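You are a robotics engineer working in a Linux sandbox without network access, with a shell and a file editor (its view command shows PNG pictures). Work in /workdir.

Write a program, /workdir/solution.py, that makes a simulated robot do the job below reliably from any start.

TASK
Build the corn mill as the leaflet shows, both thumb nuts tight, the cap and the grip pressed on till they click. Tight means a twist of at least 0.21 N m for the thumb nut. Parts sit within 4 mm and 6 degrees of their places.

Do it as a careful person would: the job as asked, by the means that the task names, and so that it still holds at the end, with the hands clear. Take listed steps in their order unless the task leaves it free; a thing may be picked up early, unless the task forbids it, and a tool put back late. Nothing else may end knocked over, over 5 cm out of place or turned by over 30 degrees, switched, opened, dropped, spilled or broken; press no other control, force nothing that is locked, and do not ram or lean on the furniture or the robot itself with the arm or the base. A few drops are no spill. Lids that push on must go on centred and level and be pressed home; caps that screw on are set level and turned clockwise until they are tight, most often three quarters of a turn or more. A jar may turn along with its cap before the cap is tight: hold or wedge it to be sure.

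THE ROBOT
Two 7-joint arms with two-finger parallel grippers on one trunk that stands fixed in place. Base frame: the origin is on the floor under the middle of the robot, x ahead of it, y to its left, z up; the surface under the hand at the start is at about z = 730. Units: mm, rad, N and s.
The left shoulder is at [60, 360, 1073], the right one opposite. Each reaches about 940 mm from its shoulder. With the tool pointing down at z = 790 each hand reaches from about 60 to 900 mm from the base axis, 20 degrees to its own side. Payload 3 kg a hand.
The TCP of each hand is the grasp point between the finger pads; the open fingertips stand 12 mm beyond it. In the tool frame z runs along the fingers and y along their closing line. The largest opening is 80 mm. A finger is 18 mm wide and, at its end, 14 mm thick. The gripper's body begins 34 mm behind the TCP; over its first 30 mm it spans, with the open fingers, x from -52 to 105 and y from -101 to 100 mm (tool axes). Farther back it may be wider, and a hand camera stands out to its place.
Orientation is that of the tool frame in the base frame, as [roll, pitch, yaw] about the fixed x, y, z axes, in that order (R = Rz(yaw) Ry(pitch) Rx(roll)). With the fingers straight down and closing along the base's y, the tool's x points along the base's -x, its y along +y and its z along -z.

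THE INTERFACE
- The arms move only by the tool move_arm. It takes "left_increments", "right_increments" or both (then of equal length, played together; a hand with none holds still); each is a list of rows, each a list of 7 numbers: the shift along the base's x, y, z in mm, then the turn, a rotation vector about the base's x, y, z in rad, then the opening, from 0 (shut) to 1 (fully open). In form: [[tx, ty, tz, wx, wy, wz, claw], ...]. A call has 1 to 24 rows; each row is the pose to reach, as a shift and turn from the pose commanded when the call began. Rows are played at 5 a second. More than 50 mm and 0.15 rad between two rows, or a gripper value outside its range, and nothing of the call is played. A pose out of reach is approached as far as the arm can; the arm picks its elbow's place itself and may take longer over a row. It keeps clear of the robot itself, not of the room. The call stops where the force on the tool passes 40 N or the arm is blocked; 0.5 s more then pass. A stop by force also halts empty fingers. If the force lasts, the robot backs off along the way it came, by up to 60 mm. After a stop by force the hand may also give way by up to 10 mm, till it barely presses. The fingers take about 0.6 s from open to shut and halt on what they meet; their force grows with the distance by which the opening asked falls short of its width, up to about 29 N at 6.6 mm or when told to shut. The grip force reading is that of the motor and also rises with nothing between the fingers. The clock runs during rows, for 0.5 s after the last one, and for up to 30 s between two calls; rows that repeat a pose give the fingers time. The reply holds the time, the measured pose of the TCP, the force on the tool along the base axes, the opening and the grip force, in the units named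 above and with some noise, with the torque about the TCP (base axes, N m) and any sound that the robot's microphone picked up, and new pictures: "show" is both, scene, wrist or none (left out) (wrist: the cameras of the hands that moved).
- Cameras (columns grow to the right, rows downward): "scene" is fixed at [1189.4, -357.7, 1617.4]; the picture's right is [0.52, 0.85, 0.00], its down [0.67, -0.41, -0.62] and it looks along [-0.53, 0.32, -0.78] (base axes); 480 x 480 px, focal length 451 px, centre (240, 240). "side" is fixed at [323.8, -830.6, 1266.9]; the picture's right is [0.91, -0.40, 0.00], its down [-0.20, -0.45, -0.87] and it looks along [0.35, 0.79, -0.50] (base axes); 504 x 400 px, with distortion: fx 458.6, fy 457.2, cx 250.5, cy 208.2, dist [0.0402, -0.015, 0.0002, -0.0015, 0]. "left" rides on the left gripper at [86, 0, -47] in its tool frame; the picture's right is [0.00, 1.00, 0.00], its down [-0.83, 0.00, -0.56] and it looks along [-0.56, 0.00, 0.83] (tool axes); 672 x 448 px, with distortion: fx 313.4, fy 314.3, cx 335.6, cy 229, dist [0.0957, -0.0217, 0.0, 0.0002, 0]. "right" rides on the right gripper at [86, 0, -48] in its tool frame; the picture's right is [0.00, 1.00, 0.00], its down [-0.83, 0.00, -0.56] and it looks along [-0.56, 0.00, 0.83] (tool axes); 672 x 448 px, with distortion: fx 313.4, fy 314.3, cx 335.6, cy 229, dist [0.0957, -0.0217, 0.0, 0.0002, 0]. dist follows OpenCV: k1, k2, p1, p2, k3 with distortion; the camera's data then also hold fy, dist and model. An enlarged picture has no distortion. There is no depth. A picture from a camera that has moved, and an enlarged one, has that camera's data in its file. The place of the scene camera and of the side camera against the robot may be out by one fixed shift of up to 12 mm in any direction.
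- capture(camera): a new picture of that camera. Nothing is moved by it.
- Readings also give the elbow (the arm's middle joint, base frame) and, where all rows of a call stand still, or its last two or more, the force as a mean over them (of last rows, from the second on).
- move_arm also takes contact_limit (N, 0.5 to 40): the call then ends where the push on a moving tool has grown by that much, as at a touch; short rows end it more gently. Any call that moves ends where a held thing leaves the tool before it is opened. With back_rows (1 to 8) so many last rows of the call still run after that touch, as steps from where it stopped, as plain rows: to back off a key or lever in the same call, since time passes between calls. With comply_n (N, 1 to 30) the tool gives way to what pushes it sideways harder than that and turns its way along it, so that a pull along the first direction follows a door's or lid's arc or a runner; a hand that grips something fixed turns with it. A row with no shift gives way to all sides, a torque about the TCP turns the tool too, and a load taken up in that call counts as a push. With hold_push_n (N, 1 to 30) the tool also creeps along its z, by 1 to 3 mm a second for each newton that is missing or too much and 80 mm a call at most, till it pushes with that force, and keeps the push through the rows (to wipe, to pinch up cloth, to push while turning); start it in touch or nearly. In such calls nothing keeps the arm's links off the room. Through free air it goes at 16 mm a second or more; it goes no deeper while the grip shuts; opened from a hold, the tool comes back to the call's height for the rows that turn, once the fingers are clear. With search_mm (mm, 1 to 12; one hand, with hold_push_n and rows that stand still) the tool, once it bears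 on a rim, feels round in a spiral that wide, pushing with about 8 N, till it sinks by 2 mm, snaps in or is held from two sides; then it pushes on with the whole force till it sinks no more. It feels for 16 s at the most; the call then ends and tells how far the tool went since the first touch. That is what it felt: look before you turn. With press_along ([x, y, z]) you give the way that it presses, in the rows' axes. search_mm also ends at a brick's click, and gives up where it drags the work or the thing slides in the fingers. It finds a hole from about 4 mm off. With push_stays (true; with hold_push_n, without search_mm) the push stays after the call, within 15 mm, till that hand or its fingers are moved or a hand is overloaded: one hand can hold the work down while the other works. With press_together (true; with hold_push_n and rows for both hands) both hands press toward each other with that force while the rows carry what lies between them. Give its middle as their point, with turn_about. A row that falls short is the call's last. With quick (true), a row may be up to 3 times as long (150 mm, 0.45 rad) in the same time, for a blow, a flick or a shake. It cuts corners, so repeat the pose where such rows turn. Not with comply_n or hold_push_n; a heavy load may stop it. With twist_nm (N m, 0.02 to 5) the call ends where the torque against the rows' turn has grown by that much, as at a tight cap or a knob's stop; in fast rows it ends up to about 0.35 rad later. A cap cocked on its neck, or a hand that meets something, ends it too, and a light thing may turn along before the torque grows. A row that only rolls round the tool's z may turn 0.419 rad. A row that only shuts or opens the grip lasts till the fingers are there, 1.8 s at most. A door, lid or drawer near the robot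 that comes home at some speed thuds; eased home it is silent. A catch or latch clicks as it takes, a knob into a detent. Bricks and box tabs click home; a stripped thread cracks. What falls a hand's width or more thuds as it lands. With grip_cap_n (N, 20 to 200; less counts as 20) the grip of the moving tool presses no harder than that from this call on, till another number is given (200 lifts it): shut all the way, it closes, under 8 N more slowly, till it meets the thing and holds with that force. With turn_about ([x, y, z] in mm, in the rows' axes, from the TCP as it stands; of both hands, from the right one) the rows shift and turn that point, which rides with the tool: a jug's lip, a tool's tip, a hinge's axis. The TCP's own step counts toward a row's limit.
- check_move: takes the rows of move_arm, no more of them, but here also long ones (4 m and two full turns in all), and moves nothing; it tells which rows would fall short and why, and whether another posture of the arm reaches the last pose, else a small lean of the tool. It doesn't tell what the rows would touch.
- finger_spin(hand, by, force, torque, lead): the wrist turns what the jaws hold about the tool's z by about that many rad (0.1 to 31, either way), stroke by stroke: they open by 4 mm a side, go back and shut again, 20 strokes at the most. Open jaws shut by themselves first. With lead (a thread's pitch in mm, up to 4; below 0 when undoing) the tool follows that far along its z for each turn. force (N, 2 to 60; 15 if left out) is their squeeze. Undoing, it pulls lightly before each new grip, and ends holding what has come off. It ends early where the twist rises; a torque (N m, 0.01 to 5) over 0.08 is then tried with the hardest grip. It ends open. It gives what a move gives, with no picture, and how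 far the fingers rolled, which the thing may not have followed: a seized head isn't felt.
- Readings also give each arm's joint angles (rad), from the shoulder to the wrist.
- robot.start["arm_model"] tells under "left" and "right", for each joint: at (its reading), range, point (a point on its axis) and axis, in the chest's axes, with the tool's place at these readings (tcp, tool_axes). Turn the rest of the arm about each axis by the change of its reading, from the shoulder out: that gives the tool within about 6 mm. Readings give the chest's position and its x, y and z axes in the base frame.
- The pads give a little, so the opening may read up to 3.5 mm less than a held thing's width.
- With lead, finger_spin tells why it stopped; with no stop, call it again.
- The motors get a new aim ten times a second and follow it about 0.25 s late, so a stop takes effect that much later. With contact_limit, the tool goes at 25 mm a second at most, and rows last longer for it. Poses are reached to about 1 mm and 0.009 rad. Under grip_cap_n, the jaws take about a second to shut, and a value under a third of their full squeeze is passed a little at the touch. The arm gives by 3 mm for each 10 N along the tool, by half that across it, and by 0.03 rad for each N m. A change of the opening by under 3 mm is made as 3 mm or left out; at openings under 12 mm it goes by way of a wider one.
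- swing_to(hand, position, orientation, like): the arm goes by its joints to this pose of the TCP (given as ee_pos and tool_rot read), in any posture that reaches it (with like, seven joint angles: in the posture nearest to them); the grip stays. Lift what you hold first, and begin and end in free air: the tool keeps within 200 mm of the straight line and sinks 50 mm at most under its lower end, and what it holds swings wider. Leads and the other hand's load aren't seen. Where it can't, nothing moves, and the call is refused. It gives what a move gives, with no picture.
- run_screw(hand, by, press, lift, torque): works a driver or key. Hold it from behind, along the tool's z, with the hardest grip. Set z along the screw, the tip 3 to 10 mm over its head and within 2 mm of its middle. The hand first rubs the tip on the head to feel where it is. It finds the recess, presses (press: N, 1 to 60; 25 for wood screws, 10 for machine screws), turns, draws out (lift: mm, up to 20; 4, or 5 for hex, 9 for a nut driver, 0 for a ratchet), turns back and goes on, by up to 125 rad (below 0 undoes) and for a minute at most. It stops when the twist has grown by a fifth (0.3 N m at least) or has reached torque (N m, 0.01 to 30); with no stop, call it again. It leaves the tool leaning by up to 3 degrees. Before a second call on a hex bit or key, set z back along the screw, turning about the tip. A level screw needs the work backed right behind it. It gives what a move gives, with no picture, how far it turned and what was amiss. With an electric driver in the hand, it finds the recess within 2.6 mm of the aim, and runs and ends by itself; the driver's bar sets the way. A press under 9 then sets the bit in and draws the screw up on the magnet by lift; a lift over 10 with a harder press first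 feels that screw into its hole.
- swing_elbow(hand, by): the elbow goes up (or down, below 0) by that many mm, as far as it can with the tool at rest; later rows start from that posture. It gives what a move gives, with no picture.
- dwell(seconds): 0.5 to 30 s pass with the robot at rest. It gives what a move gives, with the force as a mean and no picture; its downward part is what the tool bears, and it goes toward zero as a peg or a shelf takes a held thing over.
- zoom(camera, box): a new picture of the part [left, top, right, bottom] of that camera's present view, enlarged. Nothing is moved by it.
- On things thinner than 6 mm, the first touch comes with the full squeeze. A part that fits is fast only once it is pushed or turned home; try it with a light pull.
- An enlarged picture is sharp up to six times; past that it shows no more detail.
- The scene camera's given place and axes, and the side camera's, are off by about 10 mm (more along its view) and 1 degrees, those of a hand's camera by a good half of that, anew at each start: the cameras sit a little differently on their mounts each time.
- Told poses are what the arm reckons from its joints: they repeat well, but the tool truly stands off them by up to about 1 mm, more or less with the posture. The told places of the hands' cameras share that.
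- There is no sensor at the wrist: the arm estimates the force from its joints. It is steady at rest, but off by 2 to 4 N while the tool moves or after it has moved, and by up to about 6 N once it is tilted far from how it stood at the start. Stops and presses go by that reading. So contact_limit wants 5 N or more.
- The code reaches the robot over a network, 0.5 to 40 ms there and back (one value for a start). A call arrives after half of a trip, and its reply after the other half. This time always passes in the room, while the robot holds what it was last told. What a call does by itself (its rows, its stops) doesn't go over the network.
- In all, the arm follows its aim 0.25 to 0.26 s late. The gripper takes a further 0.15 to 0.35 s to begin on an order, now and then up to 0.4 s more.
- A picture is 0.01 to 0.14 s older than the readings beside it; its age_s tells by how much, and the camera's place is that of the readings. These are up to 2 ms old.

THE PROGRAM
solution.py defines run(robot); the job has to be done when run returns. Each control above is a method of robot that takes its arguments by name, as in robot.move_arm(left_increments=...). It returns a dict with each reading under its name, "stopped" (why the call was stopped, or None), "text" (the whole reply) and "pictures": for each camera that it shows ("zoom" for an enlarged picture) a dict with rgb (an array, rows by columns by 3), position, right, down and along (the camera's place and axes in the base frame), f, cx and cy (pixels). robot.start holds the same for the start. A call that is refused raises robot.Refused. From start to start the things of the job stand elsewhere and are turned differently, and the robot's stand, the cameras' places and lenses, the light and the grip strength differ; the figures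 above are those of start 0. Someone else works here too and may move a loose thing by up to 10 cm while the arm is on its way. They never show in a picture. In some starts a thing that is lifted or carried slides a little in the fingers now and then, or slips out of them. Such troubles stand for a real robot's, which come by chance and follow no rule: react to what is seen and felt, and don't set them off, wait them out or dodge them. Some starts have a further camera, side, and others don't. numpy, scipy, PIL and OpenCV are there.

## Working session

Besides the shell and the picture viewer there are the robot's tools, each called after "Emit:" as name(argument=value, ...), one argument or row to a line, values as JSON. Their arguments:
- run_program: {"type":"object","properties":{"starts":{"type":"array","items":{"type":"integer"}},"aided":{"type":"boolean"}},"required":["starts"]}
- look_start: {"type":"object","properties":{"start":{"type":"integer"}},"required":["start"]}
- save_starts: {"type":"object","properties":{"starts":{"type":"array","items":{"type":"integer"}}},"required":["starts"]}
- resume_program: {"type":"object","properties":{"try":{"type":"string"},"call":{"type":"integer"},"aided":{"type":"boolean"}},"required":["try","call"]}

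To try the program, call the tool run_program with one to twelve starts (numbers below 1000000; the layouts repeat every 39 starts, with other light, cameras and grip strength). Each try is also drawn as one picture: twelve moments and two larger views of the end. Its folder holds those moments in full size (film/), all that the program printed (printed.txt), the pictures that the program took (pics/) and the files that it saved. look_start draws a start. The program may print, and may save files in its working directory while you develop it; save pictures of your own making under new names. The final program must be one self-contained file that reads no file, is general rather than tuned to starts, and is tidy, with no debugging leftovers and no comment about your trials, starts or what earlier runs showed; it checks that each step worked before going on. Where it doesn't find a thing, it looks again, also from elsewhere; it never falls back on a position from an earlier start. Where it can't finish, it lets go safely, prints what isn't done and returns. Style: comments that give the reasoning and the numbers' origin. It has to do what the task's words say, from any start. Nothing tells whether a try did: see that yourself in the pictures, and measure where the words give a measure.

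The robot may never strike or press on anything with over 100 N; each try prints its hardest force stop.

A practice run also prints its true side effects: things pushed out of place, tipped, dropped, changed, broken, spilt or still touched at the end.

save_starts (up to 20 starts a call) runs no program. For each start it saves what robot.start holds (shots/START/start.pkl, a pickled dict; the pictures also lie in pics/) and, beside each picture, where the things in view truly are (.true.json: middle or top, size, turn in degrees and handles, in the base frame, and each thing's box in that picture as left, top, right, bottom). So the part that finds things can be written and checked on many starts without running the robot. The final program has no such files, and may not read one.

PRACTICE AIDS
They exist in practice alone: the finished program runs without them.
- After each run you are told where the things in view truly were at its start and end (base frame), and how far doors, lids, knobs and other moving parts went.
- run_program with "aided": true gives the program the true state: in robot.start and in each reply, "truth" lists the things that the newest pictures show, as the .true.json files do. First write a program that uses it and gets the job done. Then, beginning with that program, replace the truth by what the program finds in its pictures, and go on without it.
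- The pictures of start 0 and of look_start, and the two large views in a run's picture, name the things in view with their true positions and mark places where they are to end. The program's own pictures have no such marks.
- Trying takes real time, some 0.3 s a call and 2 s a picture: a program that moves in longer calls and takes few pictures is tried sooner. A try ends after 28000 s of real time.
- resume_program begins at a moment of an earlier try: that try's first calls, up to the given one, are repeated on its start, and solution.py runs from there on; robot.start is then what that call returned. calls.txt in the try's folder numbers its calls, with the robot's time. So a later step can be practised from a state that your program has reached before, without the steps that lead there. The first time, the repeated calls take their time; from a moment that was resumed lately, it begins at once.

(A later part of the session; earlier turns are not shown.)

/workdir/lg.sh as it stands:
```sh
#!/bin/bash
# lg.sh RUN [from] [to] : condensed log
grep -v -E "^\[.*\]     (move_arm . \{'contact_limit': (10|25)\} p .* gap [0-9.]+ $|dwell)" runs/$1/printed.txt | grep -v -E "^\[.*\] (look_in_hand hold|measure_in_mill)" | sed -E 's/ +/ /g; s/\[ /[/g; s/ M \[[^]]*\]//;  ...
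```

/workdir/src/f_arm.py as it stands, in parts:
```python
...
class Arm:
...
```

Emit:
run_program(
  starts=[0,4,12,14,21,26],
)

```text
start 0: the program ran to its end; ended at 679 s after 355 calls; force stops 0; side effects: none; picture: runs/029_start0/film.png
truly, at the start (base frame, mm): mill base middle [645.0, -33.0, 823.0], turned -91.0 degrees; masa pan middle [567.0, 204.0, 759.0], turned -102.0 degrees; bed stone middle [768.0, 186.0, 763.0], turned -91.0 degrees; runner stone middle [791.0, 342.0, 763.0], turned -35.0 degrees; corn hopper middle [534.0, -269.0, 767.0], turned 23.0 degrees; feed shaft middle [639.0, 352.0, 812.0], turned -91.0 degrees; mill bridge middle [780.0, -34.0, 755.0], turned -91.0 degrees; red nylon bush middle [526.0, 384.0, 751.0], turned -42.0 degrees; mill crank middle [633.0, -465.0, 762.0], turned 112.0 degrees; thumb nut middle [672.0, -206.0, 750.0], turned -45.0 degrees; thumb nut middle [507.0, -111.0, 750.0], turned -36.0 degrees; black shaft cap middle [797.0, -204.0, 751.0], turned -105.0 degrees; wooden grip middle [660.0, -264.0, 763.0], turned -100.0 degrees; cream prep board middle [665.0, -33.0, 749.0], turned -91.0 degrees
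truly, at the end (base frame, mm): mill base middle [645.0, -33.0, 823.0], turned -91.0 degrees; masa pan middle [645.0, -33.0, 778.0], turned -143.0 degrees; bed stone middle [646.0, -33.0, 803.0], turned -137.0 degrees; runner stone middle [646.0, -33.0, 825.0], turned -74.0 degrees; corn hopper middle [647.0, -33.0, 851.0], turned 74.0 degrees; feed shaft middle [644.0, -33.0, 865.0], turned -118.0 degrees; mill bridge middle [645.0, -32.0, 887.0], turned -91.0 degrees; red nylon bush middle [644.0, -33.0, 893.0], turned -135.0 degrees; mill crank middle [612.0, -32.0, 921.0], turned -91.0 degrees; thumb nut middle [647.0, 75.0, 900.0], turned -139.0 degrees; thumb nut middle [644.0, -141.0, 900.0], turned -115.0 degrees; black shaft cap middle [642.0, -33.0, 934.0], turned -71.0 degrees; wooden grip middle [577.0, -31.0, 932.0], turned -130.0 degrees; dial middle [590.0, -710.0, 948.0], turned to 0.0 degrees (shut 0.0, open 355.0); kitchen timer middle [590.0, -710.0, 917.0], turned -100.0 degrees; kitchen scale tare button middle [768.0, -781.0, 919.0], slid to -0.0 (shut 0.0, open 2.0)
truly, parts that move: dial turns from 0 (shut) to 355 (open) degrees: 0 at the start, 0 to 0 on the way, 0 at the end; kitchen scale tare button slides from 0 (shut) to 2 (open) mm: -0 at the start, -0 to -0 on the way, -0 at the end
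  0.16 31.15] [-0.  0. -1.] 1.3s
[322 1238s]   fit 70 look_in_hand grip at [604.1 -20.8 957.2] tilt 0.3 d=[0.11 0.14 0.38] r=[ 0.1 -0.1 -0. ] q 0.96 
[322 1238s] look_in_hand hold [-0.26  0.24 30.77] [-0.  0. -1.] 1.1s
[323 1239s]   fit 71 look_at_mill base at [646. -33. 742.] tilt 0.0 d=[0.14 0.29 0.11] r=[-0.  0. -0.] q 0.73 
[324 1241s]   fit 72 look_at_mill crank at [646.5 -32.4 902. ] tilt 2.2 d=[1.19 0.58 0.33] r=[ 0.4 -0.  -0.7] q 0.58 
[327 1250s]     move_arm r {'contact_limit': 7.0} p [580.6 -30.5 948.4] F [-1.2, -0.8, -0.8] M [-0.06, -0.17, -0.03] gap 23.5 stopped in row 1 (right hand): TOUCH
[327 1250s] lower foot h 175.6 off [-0.52  0.42] 9.7s
[328 1252s]   fit 73 look_in_hand grip at [581.  -30.5 917.3] tilt 0.3 d=[ 0.45 -0.32 -0.29] r=[-0.1 -0.3 -0. ] q 0.94 
[328 1252s] look_in_hand hold [-0.52 -0.25 31.06] [ 0.    0.01 -1.  ] 1.3s
[329 1333s]     move_arm r {'hold_push_n': 10, 'search_mm': 3, 'press_along': [0, 0, -1]} p [577.  -32.3 941.8] F [-0.4, -0.6, 5.7] M [-0.16, -0.08, -0.07] gap 23.5 the right tool went since the first touch: [-3.8, -2.2, -2.4]
[330 1335s]   fit 74 look_in_hand grip at [579.2 -31.4 911.1] tilt 3.9 d=[1.55 0.77 0.35] r=[ 1.4 -3.2 -0. ] q 0.96 
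[330 1335s] look_in_hand hold [-2.26 -0.26 30.72] [ 0.06  0.01 -1.  ] 1.6s
[333 1344s]   fit 75 measure_in_mill grip at [578.9 -31.8 912.3] tilt 3.7 d=[-0.3  -0.4   0.22] r=[-0.6 -3.7 -0.1] q 0.82 1.1s
[333 1344s] measure_in_mill grip h 170.2 (home 170) 2.4s
[337 1351s]     move_arm r {'contact_limit': 7.0} p [576.5 -30.4 964.9] F [-1.0, -1.1, 6.5] M [0.05, -0.19, 0.07] gap 0.0 
[338 1359s]     move_arm r {'hold_push_n': 26} p [576.4 -28.4 962.6] F [-7.4, -2.2, 24.5] M [-0.02, -0.42, 0.01] gap 0.0 heard: snap
[341 1365s]   fit 76 measure_in_mill grip at [579.8 -30.6 909.8] tilt 2.2 d=[ 0.93  1.12 -2.24] r=[-1.1 -2.  -0. ] q 0.79 
[341 1365s] measure_in_mill grip h 167.8 (home 170) 2.1s
[344 1368s]     move_arm r {'contact_limit': 7.0} p [578.5 -30.5 942. ] F [-1.2, -0.1, 1.5] M [-0.21, -0.05, 0.12] gap 44.5 
[346 1375s]     move_arm r {'contact_limit': 15} p [578.5 -31.6 942.4] F [-1.2, -0.1, 3.2] M [-0.19, 0.0, 0.06] gap 23.5 
[349 1381s]   fit 77 measure_in_mill grip at [579.6 -31.2 909.7] tilt 1.8 d=[-0.2   0.8  -2.29] r=[-0.5 -1.7 -0. ] q 0.78 1.1s
[349 1381s] measure_in_mill grip h 167.7 (home 170) 2.3s
[352 1385s]     swing_to r {'hand': 'right'} p [ 580.5 -434.1 1079.7] F [0.2, -2.5, 0.5] M [0.03, 0.07, -0.01] gap 45.4 
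The corn mill is built.
[355 1387s] end 05:18:55

start 4: the program ran to its end; ended at 992 s after 527 calls; force stops 0; side effects: none; picture: runs/029_start4/film.png
truly, at the start (base frame, mm): mill base middle [650.0, -25.0, 823.0], turned -90.0 degrees; masa pan middle [600.0, 220.0, 759.0], turned -90.0 degrees; bed stone middle [770.0, 195.0, 763.0], turned -90.0 degrees; runner stone middle [832.0, 383.0, 763.0], turned 174.0 degrees; corn hopper middle [616.0, -290.0, 767.0], turned 14.0 degrees; feed shaft middle [640.0, 360.0, 812.0], turned -90.0 degrees; mill bridge middle [785.0, -25.0, 755.0], turned -90.0 degrees; red nylon bush middle [551.0, 387.0, 751.0], turned 21.0 degrees; mill crank middle [747.0, -407.0, 762.0], turned 177.0 degrees; thumb nut middle [749.0, -182.0, 750.0], turned 120.0 degrees; thumb nut middle [671.0, -481.0, 745.0], turned 175.0 degrees; black shaft cap middle [817.0, -217.0, 751.0], turned 159.0 degrees; wooden grip middle [621.0, -430.0, 763.0], turned 80.0 degrees; cream prep board middle [670.0, -25.0, 749.0], turned -90.0 degrees; mill leaflet middle [956.0, 21.0, 863.0], turned -91.0 degrees
truly, at the end (base frame, mm): mill base middle [650.0, -25.0, 823.0], turned -90.0 degrees; masa pan middle [651.0, -26.0, 778.0], turned -115.0 degrees; bed stone middle [651.0, -25.0, 803.0], turned -118.0 degrees; runner stone middle [651.0, -25.0, 825.0], turned 130.0 degrees; corn hopper middle [652.0, -25.0, 851.0], turned 56.0 degrees; feed shaft middle [650.0, -25.0, 865.0], turned -116.0 degrees; mill bridge middle [651.0, -26.0, 887.0], turned -90.0 degrees; red nylon bush middle [650.0, -26.0, 893.0], turned -43.0 degrees; mill crank middle [618.0, -25.0, 921.0], turned -92.0 degrees; thumb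 nut middle [650.0, 83.0, 900.0], turned 5.0 degrees; thumb nut middle [650.0, -133.0, 900.0], turned -68.0 degrees; black shaft cap middle [648.0, -26.0, 934.0], turned 178.0 degrees; wooden grip middle [583.0, -24.0, 932.0], turned 129.0 degrees; kitchen timer middle [590.0, -710.0, 917.0], turned -100.0 degrees; kitchen scale tare button middle [768.0, -781.0, 919.0], slid to -0.0 (shut 0.0, open 2.0); kitchen scale middle [850.0, -720.0, 909.0], turned -86.0 degrees
truly, parts that move: kitchen scale tare button slides from 0 (shut) to 2 (open) mm: -0 at the start, -0 to -0 on the way, -0 at the end
] q 0.92 
[488 1687s] look_in_hand hold [ 0.06 -0.39 32.5 ] [-0.01  0.   -1.  ] 1.4s
[489 1689s]   fit 124 look_at_mill base at [649.9 -25.  741.7] tilt 0.0 d=[-0.23  0.17 -0.07] r=[-0.  0. -0.] q 0.70 
[490 1690s]   fit 125 look_at_mill crank at [651.1 -24.2 900.6] tilt 3.0 d=[-0.02 -0.62  0.48] r=[-0.7 -1.1 -0.7] q 0.75 
[493 1700s]     move_arm r {'contact_limit': 7.0} p [585.1 -21.4 948.2] F [0.8, -2.3, -0.3] M [0.28, 0.1, 0.13] gap 23.4 stopped in row 1 (right hand): TOUCH
[493 1700s] lower foot h 174.0 off [-0.07  0.36] 9.7s
[494 1701s]   fit 126 look_in_hand grip at [585.5 -21.7 916.1] tilt 0.0 d=[ 0.2  -0.1   0.36] r=[ 0.1 -0.2 -0. ] q 0.94 
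[494 1701s] look_in_hand hold [-0.05 -0.59 32.14] [-0.  0. -1.] 1.4s
[495 1794s]     move_arm r {'hold_push_n': 10, 'search_mm': 3, 'press_along': [0, 0, -1]} p [584.2 -21.4 944.1] F [-0.5, -0.8, 8.2] M [0.16, 0.01, 0.08] gap 23.4 the right tool went since the first touch: [-0.9, -0.2, -2.1]
[498 1802s]   fit 127 measure_in_mill grip at [585.2 -21.3 912.8] tilt 3.4 d=[0.17 0.39 1.06] r=[-0.  -3.4 -0. ] q 0.84 
[498 1802s] measure_in_mill grip h 171.1 (home 170) 2.0s
[502 1808s]     move_arm r {'contact_limit': 7.0} p [582.6 -21.1 966.3] F [0.3, -0.7, 3.7] M [0.08, -0.07, 0.12] gap 0.0 stopped in row 2 (right hand): TOUCH
[503 1819s]     move_arm r {'hold_push_n': 26} p [581.8 -18.8 963.9] F [-7.9, -2.6, 26.3] M [0.1, -0.28, 0.05] gap 0.0 heard: snap
[506 1825s]   fit 128 measure_in_mill grip at [582.6 -21.9 913.4] tilt 1.7 d=[-2.63 -0.59  1.74] r=[-1.7 -0.3  0. ] q 0.66 
[506 1825s] measure_in_mill grip h 171.7 (home 170) 1.9s
[510 1832s]     move_arm r {'contact_limit': 7.0} p [582.6 -19.9 965.1] F [-0.5, -3.6, 4.2] M [0.37, -0.04, 0.13] gap 0.0 
[511 1841s]     move_arm r {'hold_push_n': 30} p [581.5 -17.3 963.8] F [-6.8, -2.7, 28.2] M [0.29, -0.14, 0.11] gap 0.0 
[514 1848s]   fit 129 measure_in_mill grip at [584.4 -20.3 910.3] tilt 3.9 d=[ 1.88  1.61 -4.39] r=[-0.3 -3.9 -0. ] q 0.87 
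[514 1848s] measure_in_mill grip h 168.6 (home 170) 1.9s
[517 1852s]     move_arm r {'contact_limit': 7.0} p [582.8 -19.7 942.2] F [0.4, -1.0, 1.1] M [0.15, 0.04, 0.16] gap 44.5 
[519 1861s]     move_arm r {'contact_limit': 15} p [582.8 -24.2 942.8] F [-1.2, -1.9, 0.1] M [0.08, -0.09, -0.07] gap 23.4 
[522 1867s]   fit 130 measure_in_mill grip at [584.5 -23.8 910.2] tilt 3.8 d=[ 0.18  0.95 -1.49] r=[-0.1 -3.8 -0. ] q 0.87 
[522 1867s] measure_in_mill grip h 168.5 (home 170) 1.4s
The corn mill is built.
[527 1874s] end 05:26:24

start 12: the program ran to its end; ended at 773 s after 427 calls; force stops 0; side effects: none; picture: runs/029_start12/film.png
truly, at the start (base frame, mm): mill base middle [600.0, 125.0, 823.0], turned -90.0 degrees; masa pan middle [550.0, 370.0, 759.0], turned -90.0 degrees; bed stone middle [720.0, 345.0, 763.0], turned -90.0 degrees; runner stone middle [774.0, 470.0, 763.0], turned 87.0 degrees; corn hopper middle [535.0, -100.0, 767.0], turned -90.0 degrees; feed shaft middle [590.0, 510.0, 812.0], turned -90.0 degrees; mill bridge middle [735.0, 125.0, 755.0], turned -90.0 degrees; red nylon bush middle [481.0, 496.0, 751.0], turned 5.0 degrees; mill crank middle [638.0, -233.0, 762.0], turned 85.0 degrees; thumb nut middle [703.0, -38.0, 750.0], turned 14.0 degrees; thumb nut middle [470.0, 9.0, 750.0], turned 174.0 degrees; black shaft cap middle [731.0, -94.0, 751.0], turned 138.0 degrees; wooden grip middle [517.0, -350.0, 742.0], turned -179.0 degrees; cream prep board middle [620.0, 125.0, 749.0], turned -90.0 degrees; mill leaflet middle [906.0, -6.0, 863.0], turned -90.0 degrees; kitchen scale middle [800.0, -570.0, 909.0], turned -86.0 degrees
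truly, at the end (base frame, mm): mill base middle [600.0, 125.0, 823.0], turned -91.0 degrees; masa pan middle [600.0, 125.0, 778.0], turned -127.0 degrees; bed stone middle [600.0, 125.0, 803.0], turned -166.0 degrees; runner stone middle [600.0, 126.0, 825.0], turned 23.0 degrees; corn hopper middle [601.0, 126.0, 851.0], turned -56.0 degrees; feed shaft middle [599.0, 126.0, 865.0], turned -133.0 degrees; mill bridge middle [600.0, 126.0, 887.0], turned -91.0 degrees; red nylon bush middle [599.0, 126.0, 893.0], turned -108.0 degrees; mill crank middle [568.0, 126.0, 921.0], turned -90.0 degrees; thumb nut middle [601.0, 233.0, 900.0], turned -91.0 degrees; thumb nut middle [598.0, 17.0, 900.0], turned 148.0 degrees; black shaft cap middle [597.0, 126.0, 935.0], turned 143.0 degrees; wooden grip middle [532.0, 125.0, 932.0], turned -38.0 degrees; kitchen scale middle [800.0, -570.0, 909.0], turned -86.0 degrees
truly, parts that move: kitchen scale tare button slides from 0 (shut) to 2 (open) mm: -0 at the start, -0 to -0 on the way, -0 at the end; dial turns from 0 (shut) to 355 (open) degrees: 0 at the start, 0 to 0 on the way, 0 at the end
stopped in row 1 (right hand): TOUCH
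[399 1452s] lower foot h 196.0 off [0.21 0.26] 15.2s
[400 1453s]   fit 109 look_in_hand grip at [530.2 126.5 938.5] tilt 0.1 d=[-0.47  0.13  0.47] r=[ 0. -0. -0.] q 0.74 
[400 1453s] look_in_hand hold [30.32  0.95 21.99] [-0.89 -0.   -0.46] 1.2s
[402 1463s]   fit 110 look_in_hand grip at [529.5 114.7 971.3] tilt 62.4 d=[ 0.5  -0.   -0.81] r=[-0.1  0.  -0.1] q 0.95 
[402 1463s] look_in_hand hold [30.09  0.5  22.8 ] [-0.89 -0.   -0.46] 1.0s
[403 1463s]   fit 111 look_at_mill base at [598.4 124.2 741.7] tilt 0.0 d=[ 0.07  0.09 -0.3 ] r=[-0.  0. -0.] q 0.69 
[404 1464s]   fit 112 look_at_mill crank at [596.9 125.4 902.7] tilt 3.2 d=[0.83 0.05 0.33] r=[-1.4 -0.5  2.4] q 0.59 
[406 1470s]   fit 113 look_in_hand grip at [530.8 124.3 960.1] tilt 0.1 d=[-0.41 -0.22  0.15] r=[-0.1  0.   0. ] q 0.77 
[406 1470s] look_in_hand hold [30.14  0.77 22.39] [-0.89 -0.   -0.46] 1.2s
[408 1477s]     move_arm r {'contact_limit': 7.0} p [529.1 119.4 956.9] F [-3.2, -3.3, -1.7] M [0.36, -0.22, -0.2] gap 22.6 stopped in row 1 (right hand): TOUCH
[408 1477s] lower foot h 178.1 off [0.39 0.82] 12.8s
[409 1479s]   fit 114 look_in_hand grip at [531.4 125.1 919.8] tilt 0.5 d=[-0.07 -0.03 -0.02] r=[ 0.1 -0.2  0. ] q 0.72 
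[409 1479s] look_in_hand hold [30.18  0.82 22.35] [-0.89 -0.   -0.46] 1.3s
[410 1502s]     move_arm r {'hold_push_n': 10, 'search_mm': 3, 'press_along': [0, 0, -1]} p [529.7 118.6 949.3] F [-5.1, -3.8, 1.8] M [0.3, -0.39, -0.28] gap 22.6 the right tool went since the first touch: [0.9, -1.2, -5.6] | stopped in row 3 (right hand): it sank and bears again, or is held from two sides; the commanded pose is now the measured one
[413 1507s]   fit 115 measure_in_mill grip at [532.8 123.8 912.1] tilt 2.8 d=[ 0.25 -0.66  0.39] r=[-1.6 -2.4  0. ] q 0.97 
[413 1507s] measure_in_mill grip h 170.4 (home 170) 1.1s
[417 1514s]     move_arm r {'contact_limit': 7.0} p [530.8 126.  966.4] F [-2.8, 2.3, 2.0] M [-0.2, -0.25, -0.12] gap 0.0 stopped in row 2 (right hand): TOUCH
[418 1521s]     move_arm r {'hold_push_n': 26} p [530.  128.5 963.4] F [-9.2, 1.4, 24.6] M [-0.23, -0.34, -0.03] gap 0.0 heard: snap
[421 1527s]   fit 116 measure_in_mill grip at [532.8 124.8 910.6] tilt 3.8 d=[-0.06  1.02 -1.14] r=[ 0.1 -3.8 -0. ] q 0.89 
[421 1527s] measure_in_mill grip h 168.9 (home 170) 1.2s
[424 1535s]     swing_to r {'hand': 'right'} p [ 579.8 -273.8 1080.4] F [-2.5, 1.5, 1.2] M [-0.15, -0.2, -0.01] gap 44.9 
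The corn mill is built.
[427 1538s] end 05:21:25

start 14: the program ran to its end; ended at 1012 s after 521 calls; force stops 0; side effects: none; picture: runs/029_start14/film.png
truly, at the start (base frame, mm): mill base middle [700.0, 25.0, 823.0], turned -90.0 degrees; masa pan middle [650.0, 270.0, 759.0], turned -90.0 degrees; bed stone middle [820.0, 245.0, 763.0], turned -90.0 degrees; runner stone middle [802.0, 433.0, 763.0], turned -91.0 degrees; corn hopper middle [643.0, -363.0, 767.0], turned -97.0 degrees; feed shaft middle [690.0, 410.0, 812.0], turned -90.0 degrees; mill bridge middle [835.0, 25.0, 755.0], turned -90.0 degrees; red nylon bush middle [508.0, 391.0, 739.0], turned 65.0 degrees; mill crank middle [844.0, -357.0, 762.0], turned 60.0 degrees; thumb nut middle [774.0, -153.0, 750.0], turned 58.0 degrees; thumb nut middle [563.0, -190.0, 750.0], turned -103.0 degrees; black shaft cap middle [719.0, -172.0, 751.0], turned 58.0 degrees; wooden grip middle [707.0, -257.0, 763.0], turned -143.0 degrees; cream prep board middle [720.0, 25.0, 749.0], turned -90.0 degrees
truly, at the end (base frame, mm): mill base middle [700.0, 25.0, 823.0], turned -90.0 degrees; masa pan middle [701.0, 25.0, 778.0], turned -129.0 degrees; bed stone middle [700.0, 25.0, 803.0], turned -47.0 degrees; runner stone middle [700.0, 25.0, 825.0], turned -125.0 degrees; corn hopper middle [700.0, 25.0, 851.0], turned -48.0 degrees; feed shaft middle [700.0, 26.0, 864.0], turned -118.0 degrees; mill bridge middle [835.0, 25.0, 755.0], turned -90.0 degrees; red nylon bush middle [508.0, 391.0, 739.0], turned 65.0 degrees; mill crank middle [844.0, -357.0, 762.0], turned 60.0 degrees; thumb nut middle [506.0, -74.0, 738.0], turned 28.0 degrees; thumb nut middle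 [563.0, -190.0, 750.0], turned -103.0 degrees; black shaft cap middle [719.0, -172.0, 751.0], turned 58.0 degrees; wooden grip middle [707.0, -257.0, 763.0], turned -143.0 degrees; dial middle [640.0, -660.0, 948.0], turned to 0.0 degrees (shut 0.0, open 355.0); kitchen timer middle [640.0, -660.0, 917.0], turned -100.0 degrees
truly, parts that move: dial turns from 0 (shut) to 355 (open) degrees: 0 at the start, 0 to 0 on the way, 0 at the end
ing_to r {'hand': 'right'} p [ 579.9 -374.7 1079.3] F [-1.6, 0.6, 0.9] M [-0.08, -0.3, -0.22] gap 50.4 
[415 1281s]   fit 59 look_at_loose bridge at [834.9  24.8 749.5] tilt 0.6 d=[ 0.13 -0.07  0.38] r=[-0.2  0.6  0.1] q 0.91 
[415 1281s] inspect bridge left t0 15.7s
[415 1281s] plan bridge NONE 0.1s
[415 1288s] plan_room bridge NONE 7.2s
[415 1288s] Trouble: there is no way to take the bridge
[418 1295s] ==== take_stock bridge
[445 1345s]   fit 60 follow_mill base at [699.7  24.5 742.4] tilt 0.0 d=[ 0.41 -0.09  0.19] r=[ 0.  -0.   0.1] q 0.65 1.0s
[445 1345s] follow_mill q 0.65 [699.69  24.47 742.42] 12.7s
[445 1348s] plan bridge NONE 0.1s
[445 1355s] plan_room bridge NONE 7.3s
[448 1372s]   fit 61 look_at_loose bridge at [834.6  24.9 749.2] tilt 0.6 d=[-0.42  0.12 -0.34] r=[-0.2  0.6 -0. ] q 0.89 
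[448 1372s] inspect bridge left t0 16.9s
[448 1372s] plan bridge NONE 0.4s
[448 1380s] plan_room bridge NONE 8.0s
[448 1380s] Trouble: there is no way to take the bridge
[451 1389s] ==== take_stock bridge
[478 1438s]   fit 62 follow_mill base at [699.   24.8 742.3] tilt 0.0 d=[-0.72  0.31 -0.11] r=[0. 0. 0.] q 0.63 
[478 1438s] follow_mill q 0.63 [698.97  24.78 742.31] 10.9s
[478 1440s] plan bridge NONE 0.1s
[478 1446s] plan_room bridge NONE 5.8s
[481 1462s]   fit 63 look_at_loose bridge at [835.   24.8 749.7] tilt 0.6 d=[ 0.44 -0.11  0.51] r=[-0.2  0.6 -0. ] q 0.89 
[481 1462s] inspect bridge left t0 16.2s
[481 1462s] plan bridge NONE 0.1s
[481 1467s] plan_room bridge NONE 4.6s
[481 1467s] Trouble: there is no way to take the bridge
[484 1474s] ==== take_stock bridge
[499 1493s]     swing_to l {'hand': 'left'} p [ 579.4  424.3 1079.5] F [1.4, -1.2, -1.9] M [0.09, 0.02, 0.03] gap 59.8 
[512 1521s]   fit 64 follow_mill base at [699.3  24.6 742.3] tilt 0.0 d=[ 0.3  -0.15 -0.04] r=[ 0.  -0.  -0.1] q 0.66 
[512 1521s] follow_mill q 0.66 [699.27  24.63 742.27] 9.1s
[512 1523s] plan bridge NONE 0.1s
[512 1529s] plan_room bridge NONE 5.8s
[514 1543s]     swing_to r {'hand': 'right'} p [ 579.7 -375.5 1080.4] F [-1.7, -0.1, -1.3] M [0.04, -0.17, -0.17] gap 50.4 
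[516 1546s]   fit 65 look_at_loose bridge at [834.9  25.1 749.3] tilt 0.6 d=[-0.16  0.25 -0.42] r=[-0.2  0.6  0. ] q 0.90 
[516 1546s] inspect bridge left t0 16.9s
[516 1546s] plan bridge NONE 0.1s
[516 1552s] plan_room bridge NONE 5.9s
[516 1552s] Trouble: there is no way to take the bridge
[516 1552s] Trouble: given up after 8 tries
Not done: bridge, nut1, nut2, bush, crank, cap, grip
[521 1560s] end 05:21:11

start 21: the program did not end by itself; ended at 21108 s after 27588 calls; force stops 0; side effects: none; picture: runs/029_start21/film.png
truly, at the start (base frame, mm): mill base middle [600.0, -25.0, 823.0], turned -90.0 degrees; masa pan middle [550.0, 220.0, 759.0], turned -90.0 degrees; bed stone middle [720.0, 195.0, 763.0], turned -90.0 degrees; runner stone middle [782.0, 420.0, 761.0], turned -131.0 degrees; corn hopper middle [535.0, -250.0, 767.0], turned -90.0 degrees; feed shaft middle [590.0, 360.0, 812.0], turned -90.0 degrees; mill bridge middle [735.0, -25.0, 755.0], turned -90.0 degrees; red nylon bush middle [428.0, 328.0, 739.0], turned -43.0 degrees; mill crank middle [725.0, -383.0, 762.0], turned -48.0 degrees; thumb nut middle [654.0, -240.0, 750.0], turned 3.0 degrees; thumb nut middle [486.0, -481.0, 744.0], turned -1.0 degrees; black shaft cap middle [691.0, -26.0, 751.0], turned 27.0 degrees; wooden grip middle [624.0, -418.0, 763.0], turned -176.0 degrees; cream prep board middle [620.0, -25.0, 749.0], turned -90.0 degrees
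truly, at the end (base frame, mm): mill base middle [600.0, -24.0, 823.0], turned -90.0 degrees; masa pan middle [600.0, -24.0, 778.0], turned -119.0 degrees; bed stone middle [600.0, -24.0, 803.0], turned -131.0 degrees; runner stone middle [599.0, -24.0, 825.0], turned 106.0 degrees; corn hopper middle [600.0, -24.0, 851.0], turned -48.0 degrees; feed shaft middle [599.0, -25.0, 864.0], turned -125.0 degrees; mill bridge middle [599.0, -24.0, 887.0], turned -90.0 degrees; red nylon bush middle [428.0, 328.0, 739.0], turned -43.0 degrees; mill crank middle [725.0, -383.0, 762.0], turned -48.0 degrees; thumb nut middle [600.0, 84.0, 900.0], turned 32.0 degrees; thumb nut middle [486.0, -481.0, 744.0], turned -1.0 degrees; black shaft cap middle [404.0, -325.0, 739.0], turned -166.0 degrees; wooden grip middle [624.0, -418.0, 763.0], turned -176.0 degrees; kitchen scale middle [800.0, -720.0, 909.0], turned -86.0 degrees; cream prep board middle [620.0, -25.0, 749.0], turned -90.0 degrees
0.8, -1.5] M [-0.23, 0.11, -0.55] gap 51.0 right hand out of reach, approached as far as the arm can: row 1 (row 1: joint 7 at its end (1 is at the shoulder); short by 1.0 mm and 0.122 rad)
[27579 27989s]     move_arm r {} p [ 504.7 -431.7  838.5] F [2.9, -0.7, -1.5] M [-0.21, 0.13, -0.55] gap 51.0 right hand out of reach, approached as far as the arm can: row 1 (row 1: joint 7 at its end (1 is at the shoulder); short by 1.0 mm and 0.122 rad)
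[27580 27990s]     move_arm r {} p [ 504.7 -431.7  838.5] F [2.9, -0.8, -1.5] M [-0.18, 0.12, -0.57] gap 51.0 right hand out of reach, approached as far as the arm can: row 1 (row 1: joint 7 at its end (1 is at the shoulder); short by 1.0 mm and 0.122 rad)
[27581 27991s]     move_arm r {} p [ 504.7 -431.7  838.5] F [2.8, -0.7, -1.6] M [-0.2, 0.13, -0.56] gap 51.0 right hand out of reach, approached as far as the arm can: row 1 (row 1: joint 7 at its end (1 is at the shoulder); short by 1.0 mm and 0.122 rad)
[27582 27992s]     move_arm r {} p [ 504.7 -431.7  838.5] F [2.8, -0.8, -1.5] M [-0.19, 0.12, -0.57] gap 51.0 right hand out of reach, approached as far as the arm can: row 1 (row 1: joint 7 at its end (1 is at the shoulder); short by 1.0 mm and 0.122 rad)
[27583 27993s]     move_arm r {} p [ 504.7 -431.7  838.5] F [2.8, -0.8, -1.5] M [-0.2, 0.11, -0.55] gap 51.0 right hand out of reach, approached as far as the arm can: row 1 (row 1: joint 7 at its end (1 is at the shoulder); short by 1.0 mm and 0.122 rad)
[27584 27994s]     move_arm r {} p [ 504.7 -431.7  838.5] F [2.9, -0.8, -1.5] M [-0.21, 0.13, -0.58] gap 51.0 right hand out of reach, approached as far as the arm can: row 1 (row 1: joint 7 at its end (1 is at the shoulder); short by 1.0 mm and 0.122 rad)
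[27585 27995s]     move_arm r {} p [ 504.7 -431.7  838.5] F [2.9, -0.7, -1.5] M [-0.22, 0.12, -0.58] gap 51.0 right hand out of reach, approached as far as the arm can: row 1 (row 1: joint 7 at its end (1 is at the shoulder); short by 1.0 mm and 0.122 rad)
[27586 27996s]     move_arm r {} p [ 504.7 -431.7  838.5] F [2.9, -0.8, -1.5] M [-0.21, 0.11, -0.56] gap 51.0 right hand out of reach, approached as far as the arm can: row 1 (row 1: joint 7 at its end (1 is at the shoulder); short by 1.0 mm and 0.122 rad)
[27587 27997s]     move_arm r {} p [ 504.7 -431.7  838.5] F [2.9, -0.8, -1.5] M [-0.2, 0.13, -0.57] gap 51.0 right hand out of reach, approached as far as the arm can: row 1 (row 1: joint 7 at its end (1 is at the shoulder); short by 1.0 mm and 0.122 rad)

start 26: the program ran to its end; ended at 754 s after 429 calls; force stops 0; side effects: none; picture: runs/029_start26/film.png
truly, at the start (base frame, mm): mill base middle [600.0, 25.0, 823.0], turned -90.0 degrees; masa pan middle [550.0, 270.0, 759.0], turned -90.0 degrees; bed stone middle [720.0, 245.0, 763.0], turned -90.0 degrees; runner stone middle [726.0, 424.0, 763.0], turned -60.0 degrees; corn hopper middle [471.0, -202.0, 767.0], turned -81.0 degrees; feed shaft middle [590.0, 410.0, 812.0], turned -90.0 degrees; mill bridge middle [735.0, 25.0, 755.0], turned -90.0 degrees; red nylon bush middle [406.0, 299.0, 739.0], turned 101.0 degrees; mill crank middle [536.0, -424.0, 760.0], turned 146.0 degrees; thumb nut middle [670.0, -188.0, 750.0], turned 147.0 degrees; thumb nut middle [654.0, -359.0, 750.0], turned 131.0 degrees; black shaft cap middle [722.0, -172.0, 751.0], turned -159.0 degrees; wooden grip middle [587.0, -200.0, 763.0], turned -55.0 degrees; cream prep board middle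 [620.0, 25.0, 749.0], turned -90.0 degrees; dial middle [540.0, -660.0, 948.0], turned to 0.0 degrees (shut 0.0, open 355.0); kitchen timer middle [540.0, -660.0, 917.0], turned -100.0 degrees
truly, at the end (base frame, mm): mill base middle [600.0, 24.0, 823.0], turned -91.0 degrees; masa pan middle [600.0, 25.0, 778.0], turned -121.0 degrees; bed stone middle [601.0, 24.0, 803.0], turned -115.0 degrees; runner stone middle [601.0, 25.0, 825.0], turned -151.0 degrees; corn hopper middle [602.0, 25.0, 851.0], turned -60.0 degrees; feed shaft middle [600.0, 24.0, 865.0], turned -121.0 degrees; mill bridge middle [601.0, 25.0, 887.0], turned -91.0 degrees; red nylon bush middle [600.0, 24.0, 893.0], turned 26.0 degrees; mill crank middle [569.0, 25.0, 921.0], turned -91.0 degrees; thumb nut middle [602.0, 132.0, 900.0], turned 38.0 degrees; thumb nut middle [598.0, -84.0, 900.0], turned 161.0 degrees; black shaft cap middle [599.0, 24.0, 934.0], turned -144.0 degrees; wooden grip middle [534.0, 25.0, 932.0], turned -77.0 degrees; dial middle [540.0, -660.0, 948.0], turned to 0.0 degrees (shut 0.0, open 355.0); kitchen timer middle [540.0, -660.0, 917.0], turned -100.0 degrees; kitchen scale middle [800.0, -670.0, 909.0], turned -86.0 degrees
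truly, parts that move: dial turns from 0 (shut) to 355 (open) degrees: 0 at the start, 0 to 0 on the way, 0 at the end
=[-0.54 -0.11  0.8 ] r=[-0.3 -0.3 -0. ] q 0.87 
[393 1426s] measure_in_mill cap h 183.8 (home 183) 1.3s
[397 1433s]     move_arm r {'contact_limit': 7.0} p [600.5  23.9 956.3] F [0.7, 0.9, 2.1] M [-0.07, 0.0, -0.09] gap 0.0 stopped in row 2 (right hand): TOUCH
[398 1440s]     move_arm r {'hold_push_n': 26} p [601.9  25.6 954.6] F [-0.6, -0.2, 26.3] M [-0.22, 0.12, -0.15] gap 0.0 heard: snap
[401 1446s]   fit 110 measure_in_mill cap at [600.2  24.3 924.3] tilt 0.5 d=[ 0.44  0.37 -0.53] r=[-0.4 -0.3  0. ] q 0.88 
[401 1446s] measure_in_mill cap h 182.5 (home 183) 1.0s
[401 1446s] plan grip grip right cost 0.30 pick [ 588. -201.  775.] yaw 51 lean 0 place [537.  25. 946.] yaw 28 lean 0 0.2s
[401 1446s] ==== pick grip right cost 0.30 pick [ 588. -201.  775.] yaw 51 lean 0 place [537.  25. 946.] yaw 28 lean 0
[403 1450s]   fit 111 look_at_loose grip at [ 588.2 -200.4  741.7] tilt 0.2 d=[-0.21  0.69 -0.77] r=[-0.2  0.  -0. ] q 0.87 
[404 1452s]     move_arm r {'contact_limit': 10} p [ 588.  -200.3  773.9] F [-1.3, 0.6, 0.8] M [0.0, -0.18, -0.02] gap 45.2 
[406 1457s]     move_arm r {'contact_limit': 25} p [ 588.6 -200.7  808.6] F [0.0, 1.1, 0.3] M [-0.04, -0.11, -0.1] gap 23.0 
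[408 1464s]   fit 112 look_in_hand grip at [558.9  36.2 957.2] tilt 0.3 d=[ 0.03 -0.91  0.29] r=[-0.4  0.3  0. ] q 0.97 
[408 1464s] look_in_hand hold [ 0.41 -0.81 31.71] [-0.01  0.   -1.  ] 1.1s
[409 1465s]   fit 113 look_at_mill base at [600.7  23.6 741.9] tilt 0.0 d=[-0.3  -0.2   0.03] r=[-0.   0.  -0.1] q 0.70 
[410 1466s]   fit 114 look_at_mill crank at [600.2  23.9 903.1] tilt 2.6 d=[0.41 0.55 0.23] r=[-0.3 -0.5  1.9] q 0.77 
[413 1476s]     move_arm r {'contact_limit': 7.0} p [535.2  24.6 946.2] F [0.3, 1.0, 0.7] M [0.08, -0.07, 0.1] gap 23.0 stopped in row 1 (right hand): TOUCH
[413 1476s] lower foot h 172.6 off [0.96 0.14] 9.7s
[416 1480s]   fit 115 measure_in_mill grip at [535.7  23.6 913.8] tilt 2.9 d=[ 0.19 -0.21 -1.08] r=[-0.1 -2.9 -0. ] q 0.86 
[416 1480s] measure_in_mill grip h 171.9 (home 170) 1.2s
[420 1487s]     move_arm r {'contact_limit': 7.0} p [533.3  24.3 966.8] F [1.7, 0.1, 6.9] M [-0.03, 0.11, 0.0] gap 0.0 
[421 1496s]     move_arm r {'hold_push_n': 26} p [532.7  26.1 964.1] F [-4.7, 0.3, 25.1] M [-0.01, -0.15, -0.01] gap 0.0 heard: snap
[424 1502s]   fit 116 measure_in_mill grip at [535.6  24.  911.7] tilt 3.3 d=[-0.11  0.43 -3.18] r=[-0.  -3.3 -0. ] q 0.87 
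[424 1502s] measure_in_mill grip h 169.8 (home 170) 1.3s
The corn mill is built.
[429 1507s] end 05:20:18
```

```bash
cd /workdir
W=260 ./lg.sh 029_start21 1 400 | grep -n "plan nut2" | head -3; W=260 ./lg.sh 029_start21 1 400 | grep -A22 -m1 "plan nut2 NONE" | cut -c1-260; awk '$1>=240 && $1<=275' runs/029_start21/moves.log | cut -c1-250 | tail -14; du -sh runs/029_start21; df -h /workdir | tail -1
```

```text
155:[277 1009s] plan nut2 NONE
156:[277 1011s] plan nut2 nut2 right cost 3.16 pick [362. -217. 748.] yaw 135 lean 36 place [603. -134. 916.] yaw 64 lean 54
[277 1009s] plan nut2 NONE
[277 1011s] plan nut2 nut2 right cost 3.16 pick [362. -217. 748.] yaw 135 lean 36 place [603. -134. 916.] yaw 64 lean 54
[277 1011s] plan_room nut2 nut2 right cost 2.00 pick [486. -474. 748.] yaw 89 lean 14 place [373. -228. 748.] yaw -45 lean 14
[277 1011s] ==== pick nut2 right cost 2.00 pick [486. -474. 748.] yaw 89 lean 14 place [373. -228. 748.] yaw -45 lean 14
[278 1014s] move_arm r {} p [504.7 -431.9 837.5] F [0.2, 0.2, -0.4] gap 51.0 right hand out of reach, approached as far as the arm can: row 2 (row 2: joint 7 at its end (1 is at the shoulder); short by 2.0 mm and 0.157 rad)
[279 1015s] swing_elbow r {'hand': 'right', 'by': 150} p [504.5 -431.8 837.6] F [1.2, 1.2, -0.1] gap 51.0 right hand out of reach, approached as far as the arm can: row 1
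[280 1016s] move_arm r {} p [505.4 -432.5 837.7] F [1.4, 1.1, 0.6] gap 51.0 right hand out of reach, approached as far as the arm can: row 1 (row 1: joint 7 at its end (1 is at the shoulder); short by 1.0 mm and 0.087 rad)
[281 1017s] swing_elbow r {'hand': 'right', 'by': 150} p [505.2 -432.4 837.6] F [0.4, 0.4, 0.1] gap 51.0 right hand out of reach, approached as far as the arm can: row 1
[282 1018s] move_arm r {} p [504.7 -431.7 837.5] F [0.4, 1.0, 1.1] gap 51.0 right hand out of reach, approached as far as the arm can: row 1 (row 1: joint 7 at its end (1 is at the shoulder); short by 2.0 mm and 0.122 rad)
[283 1019s] swing_elbow r {'hand': 'right', 'by': 150} p [504.8 -431.7 837.4] F [0.6, 0.1, 0.1] gap 51.0 right hand out of reach, approached as far as the arm can: row 1
[284 1020s] move_arm r {} p [504.8 -431.6 837.4] F [0.5, 0.2, 0.1] gap 51.0 right hand out of reach, approached as far as the arm can: row 1 (row 1: joint 7 at its end (1 is at the shoulder); short by 1.0 mm and 0.122 rad)
[285 1020s] swing_elbow r {'hand': 'right', 'by': 150} p [504.7 -431.7 837.3] F [0.0, -0.1, 0.8] gap 51.0 right hand out of reach, approached as far as the arm can: row 1
[286 1021s] move_arm r {} p [504.8 -431.6 837.4] F [0.0, 0.0, 0.8] gap 51.0 right hand out of reach, approached as far as the arm can: row 1 (row 1: joint 7 at its end (1 is at the shoulder); short by 1.0 mm and 0.122 rad)
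[287 1022s] swing_elbow r {'hand': 'right', 'by': 150} p [504.8 -431.6 837.4] F [-0.1, 0.0, 0.8] gap 51.0 right hand out of reach, approached as far as the arm can: row 1
[288 1023s] move_arm r {} p [504.8 -431.6 837.4] F [-0.1, 0.0, 0.8] gap 51.0 right hand out of reach, approached as far as the arm can: row 1 (row 1: joint 7 at its end (1 is at the shoulder); short by 1.0 mm and 0.122 rad)
[289 1025s] swing_elbow r {'hand': 'right', 'by': 150} p [504.8 -431.6 837.4] F [0.0, 0.0, 0.8] gap 51.0 right hand out of reach, approached as far as the arm can: row 1
[290 1026s] move_arm r {} p [504.8 -431.6 837.4] F [0.0, 0.0, 0.8] gap 51.0 right hand out of reach, approached as far as the arm can: row 1 (row 1: joint 7 at its end (1 is at the shoulder); short by 1.0 mm and 0.122 rad)
[291 1027s] swing_elbow r {'hand': 'right', 'by': 150} p [504.8 -431.6 837.4] F [0.0, 0.1, 0.8] gap 51.0 right hand out of reach, approached as far as the arm can: row 1
[292 1028s] move_arm r {} p [504.6 -430.1 837.6] F [-0.1, -1.1, 1.5] gap 51.0 right hand out of reach, approached as far as the arm can: row 1 (row 1: joint 7 at its end (1 is at the shoulder); short by 2.0 mm and 0.105 rad)
[293 1029s] swing_elbow r {'hand': 'right', 'by': 150} p [504.5 -430.4 837.5] F [0.7, -0.8, 0.6] gap 51.0 right hand out of reach, approached as far as the arm can: row 1
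[294 1030s] move_arm r {} p [504.5 -430.3 837.6] F [0.7, -0.8, 0.6] gap 51.0 right hand out of reach, approached as far as the arm can: row 1 (row 1: joint 7 at its end (1 is at the shoulder); short by 1.0 mm and 0.122 rad)
[295 1031s] swing_elbow r {'hand': 'right', 'by': 150} p [504.5 -430.4 837.5] F [0.4, -0.9, 1.1] gap 51.0 right hand out of reach, approached as far as the arm can: row 1
[296 1033s] move_arm r {} p [504.5 -430.3 837.5] F [0.4, -0.8, 1.1] gap 51.0 right hand out of reach, approached as far as the arm can: row 1 (row 1: joint 7 at its end (1 is at the shoulder); short by 1.0 mm and 0.122 rad)
261 move_arm r rows 13 last [-0.   -0.   -0.9   0.    0.    4.5   0.46] | p [598.4, 83.5, 909.2] rot [-3.14, 0.0, 0.592] q [0.215, 0.724, 0.592, 1.567, -0.456, 0.99, -2.791] elbow [305.0, -259.9, 1263.9] F [0.9, -1.4, -0.4] gap 36.2 t 481.5
262 move_arm r rows 12 last [-0.  -0.  -0.  -0.  -0.  -4.5  0. ] | p [599.5, 82.7, 908.2] rot [-3.14, -0.002, 2.368] q [0.853, 0.642, -0.201, 1.58, 0.15, 0.937, 1.374] elbow [238.8, -178.9, 1278.0] F [2.6, -1.8, 1.5] gap 28.3 t 484.9
263 move_arm r rows 13 last [-0.   -0.   -0.9   0.    0.    4.5   0.46] | p [597.8, 83.0, 909.1] rot [3.14, -0.004, 0.595] q [0.218, 0.719, 0.585, 1.573, -0.454, 0.986, -2.793] elbow [304.0, -259.0, 1265.0] F [-0.4, 0.3, -1.2] gap 36.2 t 488.4
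264 move_arm r rows 12 last [-0.  -0.  -0.  -0.  -0.  -4.5  0. ] | p [599.3, 83.1, 908.0] rot [-3.138, 0.003, 2.373] q [0.859, 0.642, -0.206, 1.58, 0.147, 0.937, 1.374] elbow [238.8, -179.0, 1277.0] F [0.0, -1.3, 0.5] gap 28.0 t 492.5
265 move_arm r rows 13 last [-0.   -0.   -0.9   0.    0.    4.5   0.46] | p [598.1, 84.3, 908.3] rot [-3.138, -0.002, 0.593] q [0.22, 0.723, 0.585, 1.569, -0.45, 0.986, -2.794] elbow [303.9, -259.0, 1264.0] F [1.2, -0.7, 1.6] gap 37.0 t 496.7
266 move_arm r rows 12 last [-0.  -0.  -0.  -0.  -0.  -4.5  0. ] | p [598.5, 83.8, 909.1] rot [-3.138, -0.003, 2.379] q [0.855, 0.642, -0.204, 1.574, 0.154, 0.944, 1.363] elbow [239.0, -178.9, 1276.9] F [-0.9, -2.0, 1.1] gap 27.8 t 500.1
267 move_arm r rows 13 last [-0.   -0.   -0.9   0.    0.    4.5   0.46] | p [598.5, 83.5, 907.6] rot [-3.141, 0.0, 0.588] q [0.222, 0.724, 0.581, 1.567, -0.45, 0.988, -2.789] elbow [304.9, -257.8, 1264.0] F [0.0, -0.5, 0.9] gap 36.8 t 503.8
268 move_arm r rows 12 last [-0.  -0.  -0.  -0.  -0.  -4.5  0. ] | p [598.5, 84.2, 908.5] rot [3.14, -0.004, 2.376] q [0.831, 0.639, -0.171, 1.581, 0.131, 0.932, 1.381] elbow [241.1, -182.0, 1278.0] F [3.3, 3.6, -0.4] gap 27.7 t 507.1
269 move_arm r rows 8 last [-0.   -0.   -0.57  0.    0.    2.35  0.46] | p [598.2, 83.7, 907.3] rot [-3.14, 0.002, -1.555] q [0.503, 0.644, 0.225, 1.585, -0.166, 0.93, -0.803] elbow [274.2, -221.1, 1278.1] F [0.2, 1.0, 1.6] gap 36.7 t 509.5
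270 move_arm r rows 7 last [-0.   -0.   -0.   -0.   -0.   -2.35  0.  ] | p [597.8, 85.3, 907.5] rot [-3.138, 0.004, 2.377] q [0.836, 0.642, -0.175, 1.578, 0.124, 0.935, 1.386] elbow [241.1, -180.9, 1277.1] F [-3.2, 1.8, -0.6] gap 27.8 t 511.8
271 move_arm r rows 1 last [0.   0.   0.   0.   0.   0.   0.46] | p [597.7, 85.4, 906.4] rot [-3.14, 0.004, 2.376] q [0.836, 0.644, -0.173, 1.578, 0.124, 0.932, 1.388] elbow [241.1, -180.9, 1277.1] F [-1.5, -0.8, 0.3] gap 36.8 t 514.2
273 finger_spin r rows 1 last [9 9 9 9 9 9 9] | p [597.7, 85.4, 906.4] rot [-3.14, 0.004, 2.333] q [0.838, 0.644, -0.176, 1.578, 0.127, 0.932, 1.428] elbow [240.8, -180.1, 1276.8] F [0.9, -0.2, -0.1] gap 43.0 t 527.1
274 move_arm r rows 21 last [-101.37 -206.42   51.1    -0.      0.01    1.66    0.75] | p [496.4, -121.2, 957.6] rot [-3.135, 0.002, -2.288] q [0.719, 0.01, -0.216, 2.377, -0.005, 0.749, -0.349] elbow [135.2, -318.1, 1388.1] F [-0.6, 0.0, 0.2] gap 60
275 move_arm r rows 21 last [-0.07  0.18 -0.1  -0.01  0.01  2.68  0.75] | p [496.5, -121.3, 957.3] rot [3.14, -0.005, 0.385] q [0.644, 0.01, -0.143, 2.379, -0.002, 0.747, -3.026] elbow [135.2, -318.1, 1388.1] F [0.6, -1.0, 0.6] gap 60.0 t 537.3
84M	runs/029_start21
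/dev/vda        252G  3.5G   78G   5% /
```

```bash
cd /workdir && awk '$1>=275 && $1<=280' runs/029_start21/moves.log | cut -c1-250; awk '$1==400 || $1==2000' runs/029_start21/moves.log | cut -c1-250; W=260 ./lg.sh 029_start21 1 160 | tail -8; head -c 300000 runs/029_start21/printed.txt > /tmp/p && mv /tmp/p runs/029_start21/printed.txt; sed -n 40,95p src/a_head.py
```

```text
275 move_arm r rows 21 last [-0.07  0.18 -0.1  -0.01  0.01  2.68  0.75] | p [496.5, -121.3, 957.3] rot [3.14, -0.005, 0.385] q [0.644, 0.01, -0.143, 2.379, -0.002, 0.747, -3.026] elbow [135.2, -318.1, 1388.1] F [0.6, -1.0, 0.6] gap 60.0 t 537.3
276 move_arm r rows 18 last [   8.75 -309.86 -119.8    -0.      0.      0.77    0.75] | p [505.0, -431.1, 838.2] rot [3.136, 0.002, 1.157] q [-1.67, 1.227, 1.426, 2.44, -1.454, 1.216, -3.574] elbow [111.0, -668.0, 1168.0] F [0.9, -1.8, 1.6] gap 60.0 
278 move_arm r rows 2 last [-1.24 -1.82 -1.29 -0.02  0.    0.23  0.63] | p [504.7, -431.9, 837.5] rot [3.137, 0.008, 1.239] q [-1.689, 1.384, 1.461, 2.436, -1.539, 1.361, -3.646] elbow [105.0, -680.0, 1122.9] F [0.2, 0.2, -0.4] gap 51.0 t 547.0
279 swing_elbow r rows 1 last [9 9 9 9 9 9 9] | p [504.5, -431.8, 837.6] rot [3.138, 0.008, 1.239] q [-1.688, 1.361, 1.457, 2.438, -1.529, 1.344, -3.646] elbow [104.9, -677.9, 1129.0] F [1.2, 1.2, -0.1] gap 51.0 t 547.9
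280 move_arm r rows 4 last [-1.97 -2.94 -1.99 -0.03  0.01  0.37  0.63] | p [505.4, -432.5, 837.7] rot [3.137, 0.008, 1.239] q [-1.688, 1.377, 1.459, 2.435, -1.536, 1.356, -3.648] elbow [105.0, -679.0, 1124.9] F [1.4, 1.1, 0.6] gap 51.0 t 548.7
400 move_arm r rows 21 last [-13.28 -19.41 -14.5   -0.08   0.25   2.41   0.63] | p [504.7, -431.7, 838.5] rot [3.124, 0.022, 1.246] q [-1.682, 1.335, 1.456, 2.445, -1.532, 1.326, -3.643] elbow [106.9, -676.9, 1138.1] F [1.5, -0.3, -0.4] gap 51.0 t 64
2000 move_arm r rows 21 last [-13.28 -19.41 -14.5   -0.08   0.25   2.41   0.63] | p [504.7, -431.7, 838.5] rot [3.124, 0.022, 1.248] q [-1.682, 1.335, 1.456, 2.445, -1.532, 1.326, -3.643] elbow [106.9, -676.9, 1138.1] F [1.6, -0.8, -0.2] gap 51.0 t 1
[277 1009s] fit 67 lie nut at [485.7 -483.2 748.1] tilt 180.0 d=[0.45 1.27 2.13] r=[-0. -0. -0.] q 0.22 
[277 1009s] inspect nut2 right t90
[277 1009s] plan nut2 NONE
[277 1011s] plan nut2 nut2 right cost 3.16 pick [362. -217. 748.] yaw 135 lean 36 place [603. -134. 916.] yaw 64 lean 54
[277 1011s] plan_room nut2 nut2 right cost 2.00 pick [486. -474. 748.] yaw 89 lean 14 place [373. -228. 748.] yaw -45 lean 14
[277 1011s] ==== pick nut2 right cost 2.00 pick [486. -474. 748.] yaw 89 lean 14 place [373. -228. 748.] yaw -45 lean 14
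[278 1014s] move_arm r {} p [504.7 -431.9 837.5] F [0.2, 0.2, -0.4] gap 51.0 right hand out of reach, approached as far as the arm can: row 2 (row 2: joint 7 at its end (1 is at the shoulder); short by 2.0 mm and 0.157 rad)
[279 1015s] swing_elbow r {'hand': 'right', 'by': 150} p [504.5 -431.8 837.6] F [1.2, 1.2, -0.1] gap 51.0 right hand out of reach, approached as far as the arm can: row 1
    """The smallest rotation that takes direction a to direction b."""
    a, b = unit(a), unit(b)
    axis = np.cross(a, b)
    if np.linalg.norm(axis) < 1e-9 and a @ b < 0:
        axis = np.cross(a, [0.6, 0.8, 0.0]) * 1e-9
    return rot(unit(axis) * np.arctan2(np.linalg.norm(axis), a @ b))


def wrap(angle, period=2 * np.pi):
    return (angle + period / 2) % period - period / 2


def pose(p=(0, 0, 0), R=np.eye(3)):
    T = np.eye(4)
    T[:3, :3], T[:3, 3] = R, p
    return T


def inv(T):
    return pose(-T[:3, :3].T @ T[:3, 3], T[:3, :3].T)


def apply(T, points):
    return np.asarray(points, float) @ T[:3, :3].T + T[:3, 3]


def shifted(T, by):
    return pose(T[:3, 3] + by, T[:3, :3])


def turned(T, R, about):
    """A pose rotated about a point."""
    return pose(about, R) @ pose(-np.asarray(about, float)) @ T


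def heading(T):
    """The direction of a pose's x axis about the vertical."""
    return np.arctan2(T[1, 0], T[0, 0])


def tilt(T):
    """The angle between a pose's z axis and the vertical, in degrees."""
    return np.degrees(np.arccos(np.clip(T[2, 2], -1, 1)))


def tool_axes(yaw, lean=(0, 0, 0)):
    """Fingers down, turned by yaw about the vertical, then leaned by a level rotation vector."""
    return rot(lean) @ rot_z(yaw) @ DOWN


def yaw_and_lean(R):
    lean = rot_between(-UP, R[:, 2])
    level = lean.T @ R @ DOWN
    return np.arctan2(level[1, 0], level[0, 0]), rotvec(lean)
```

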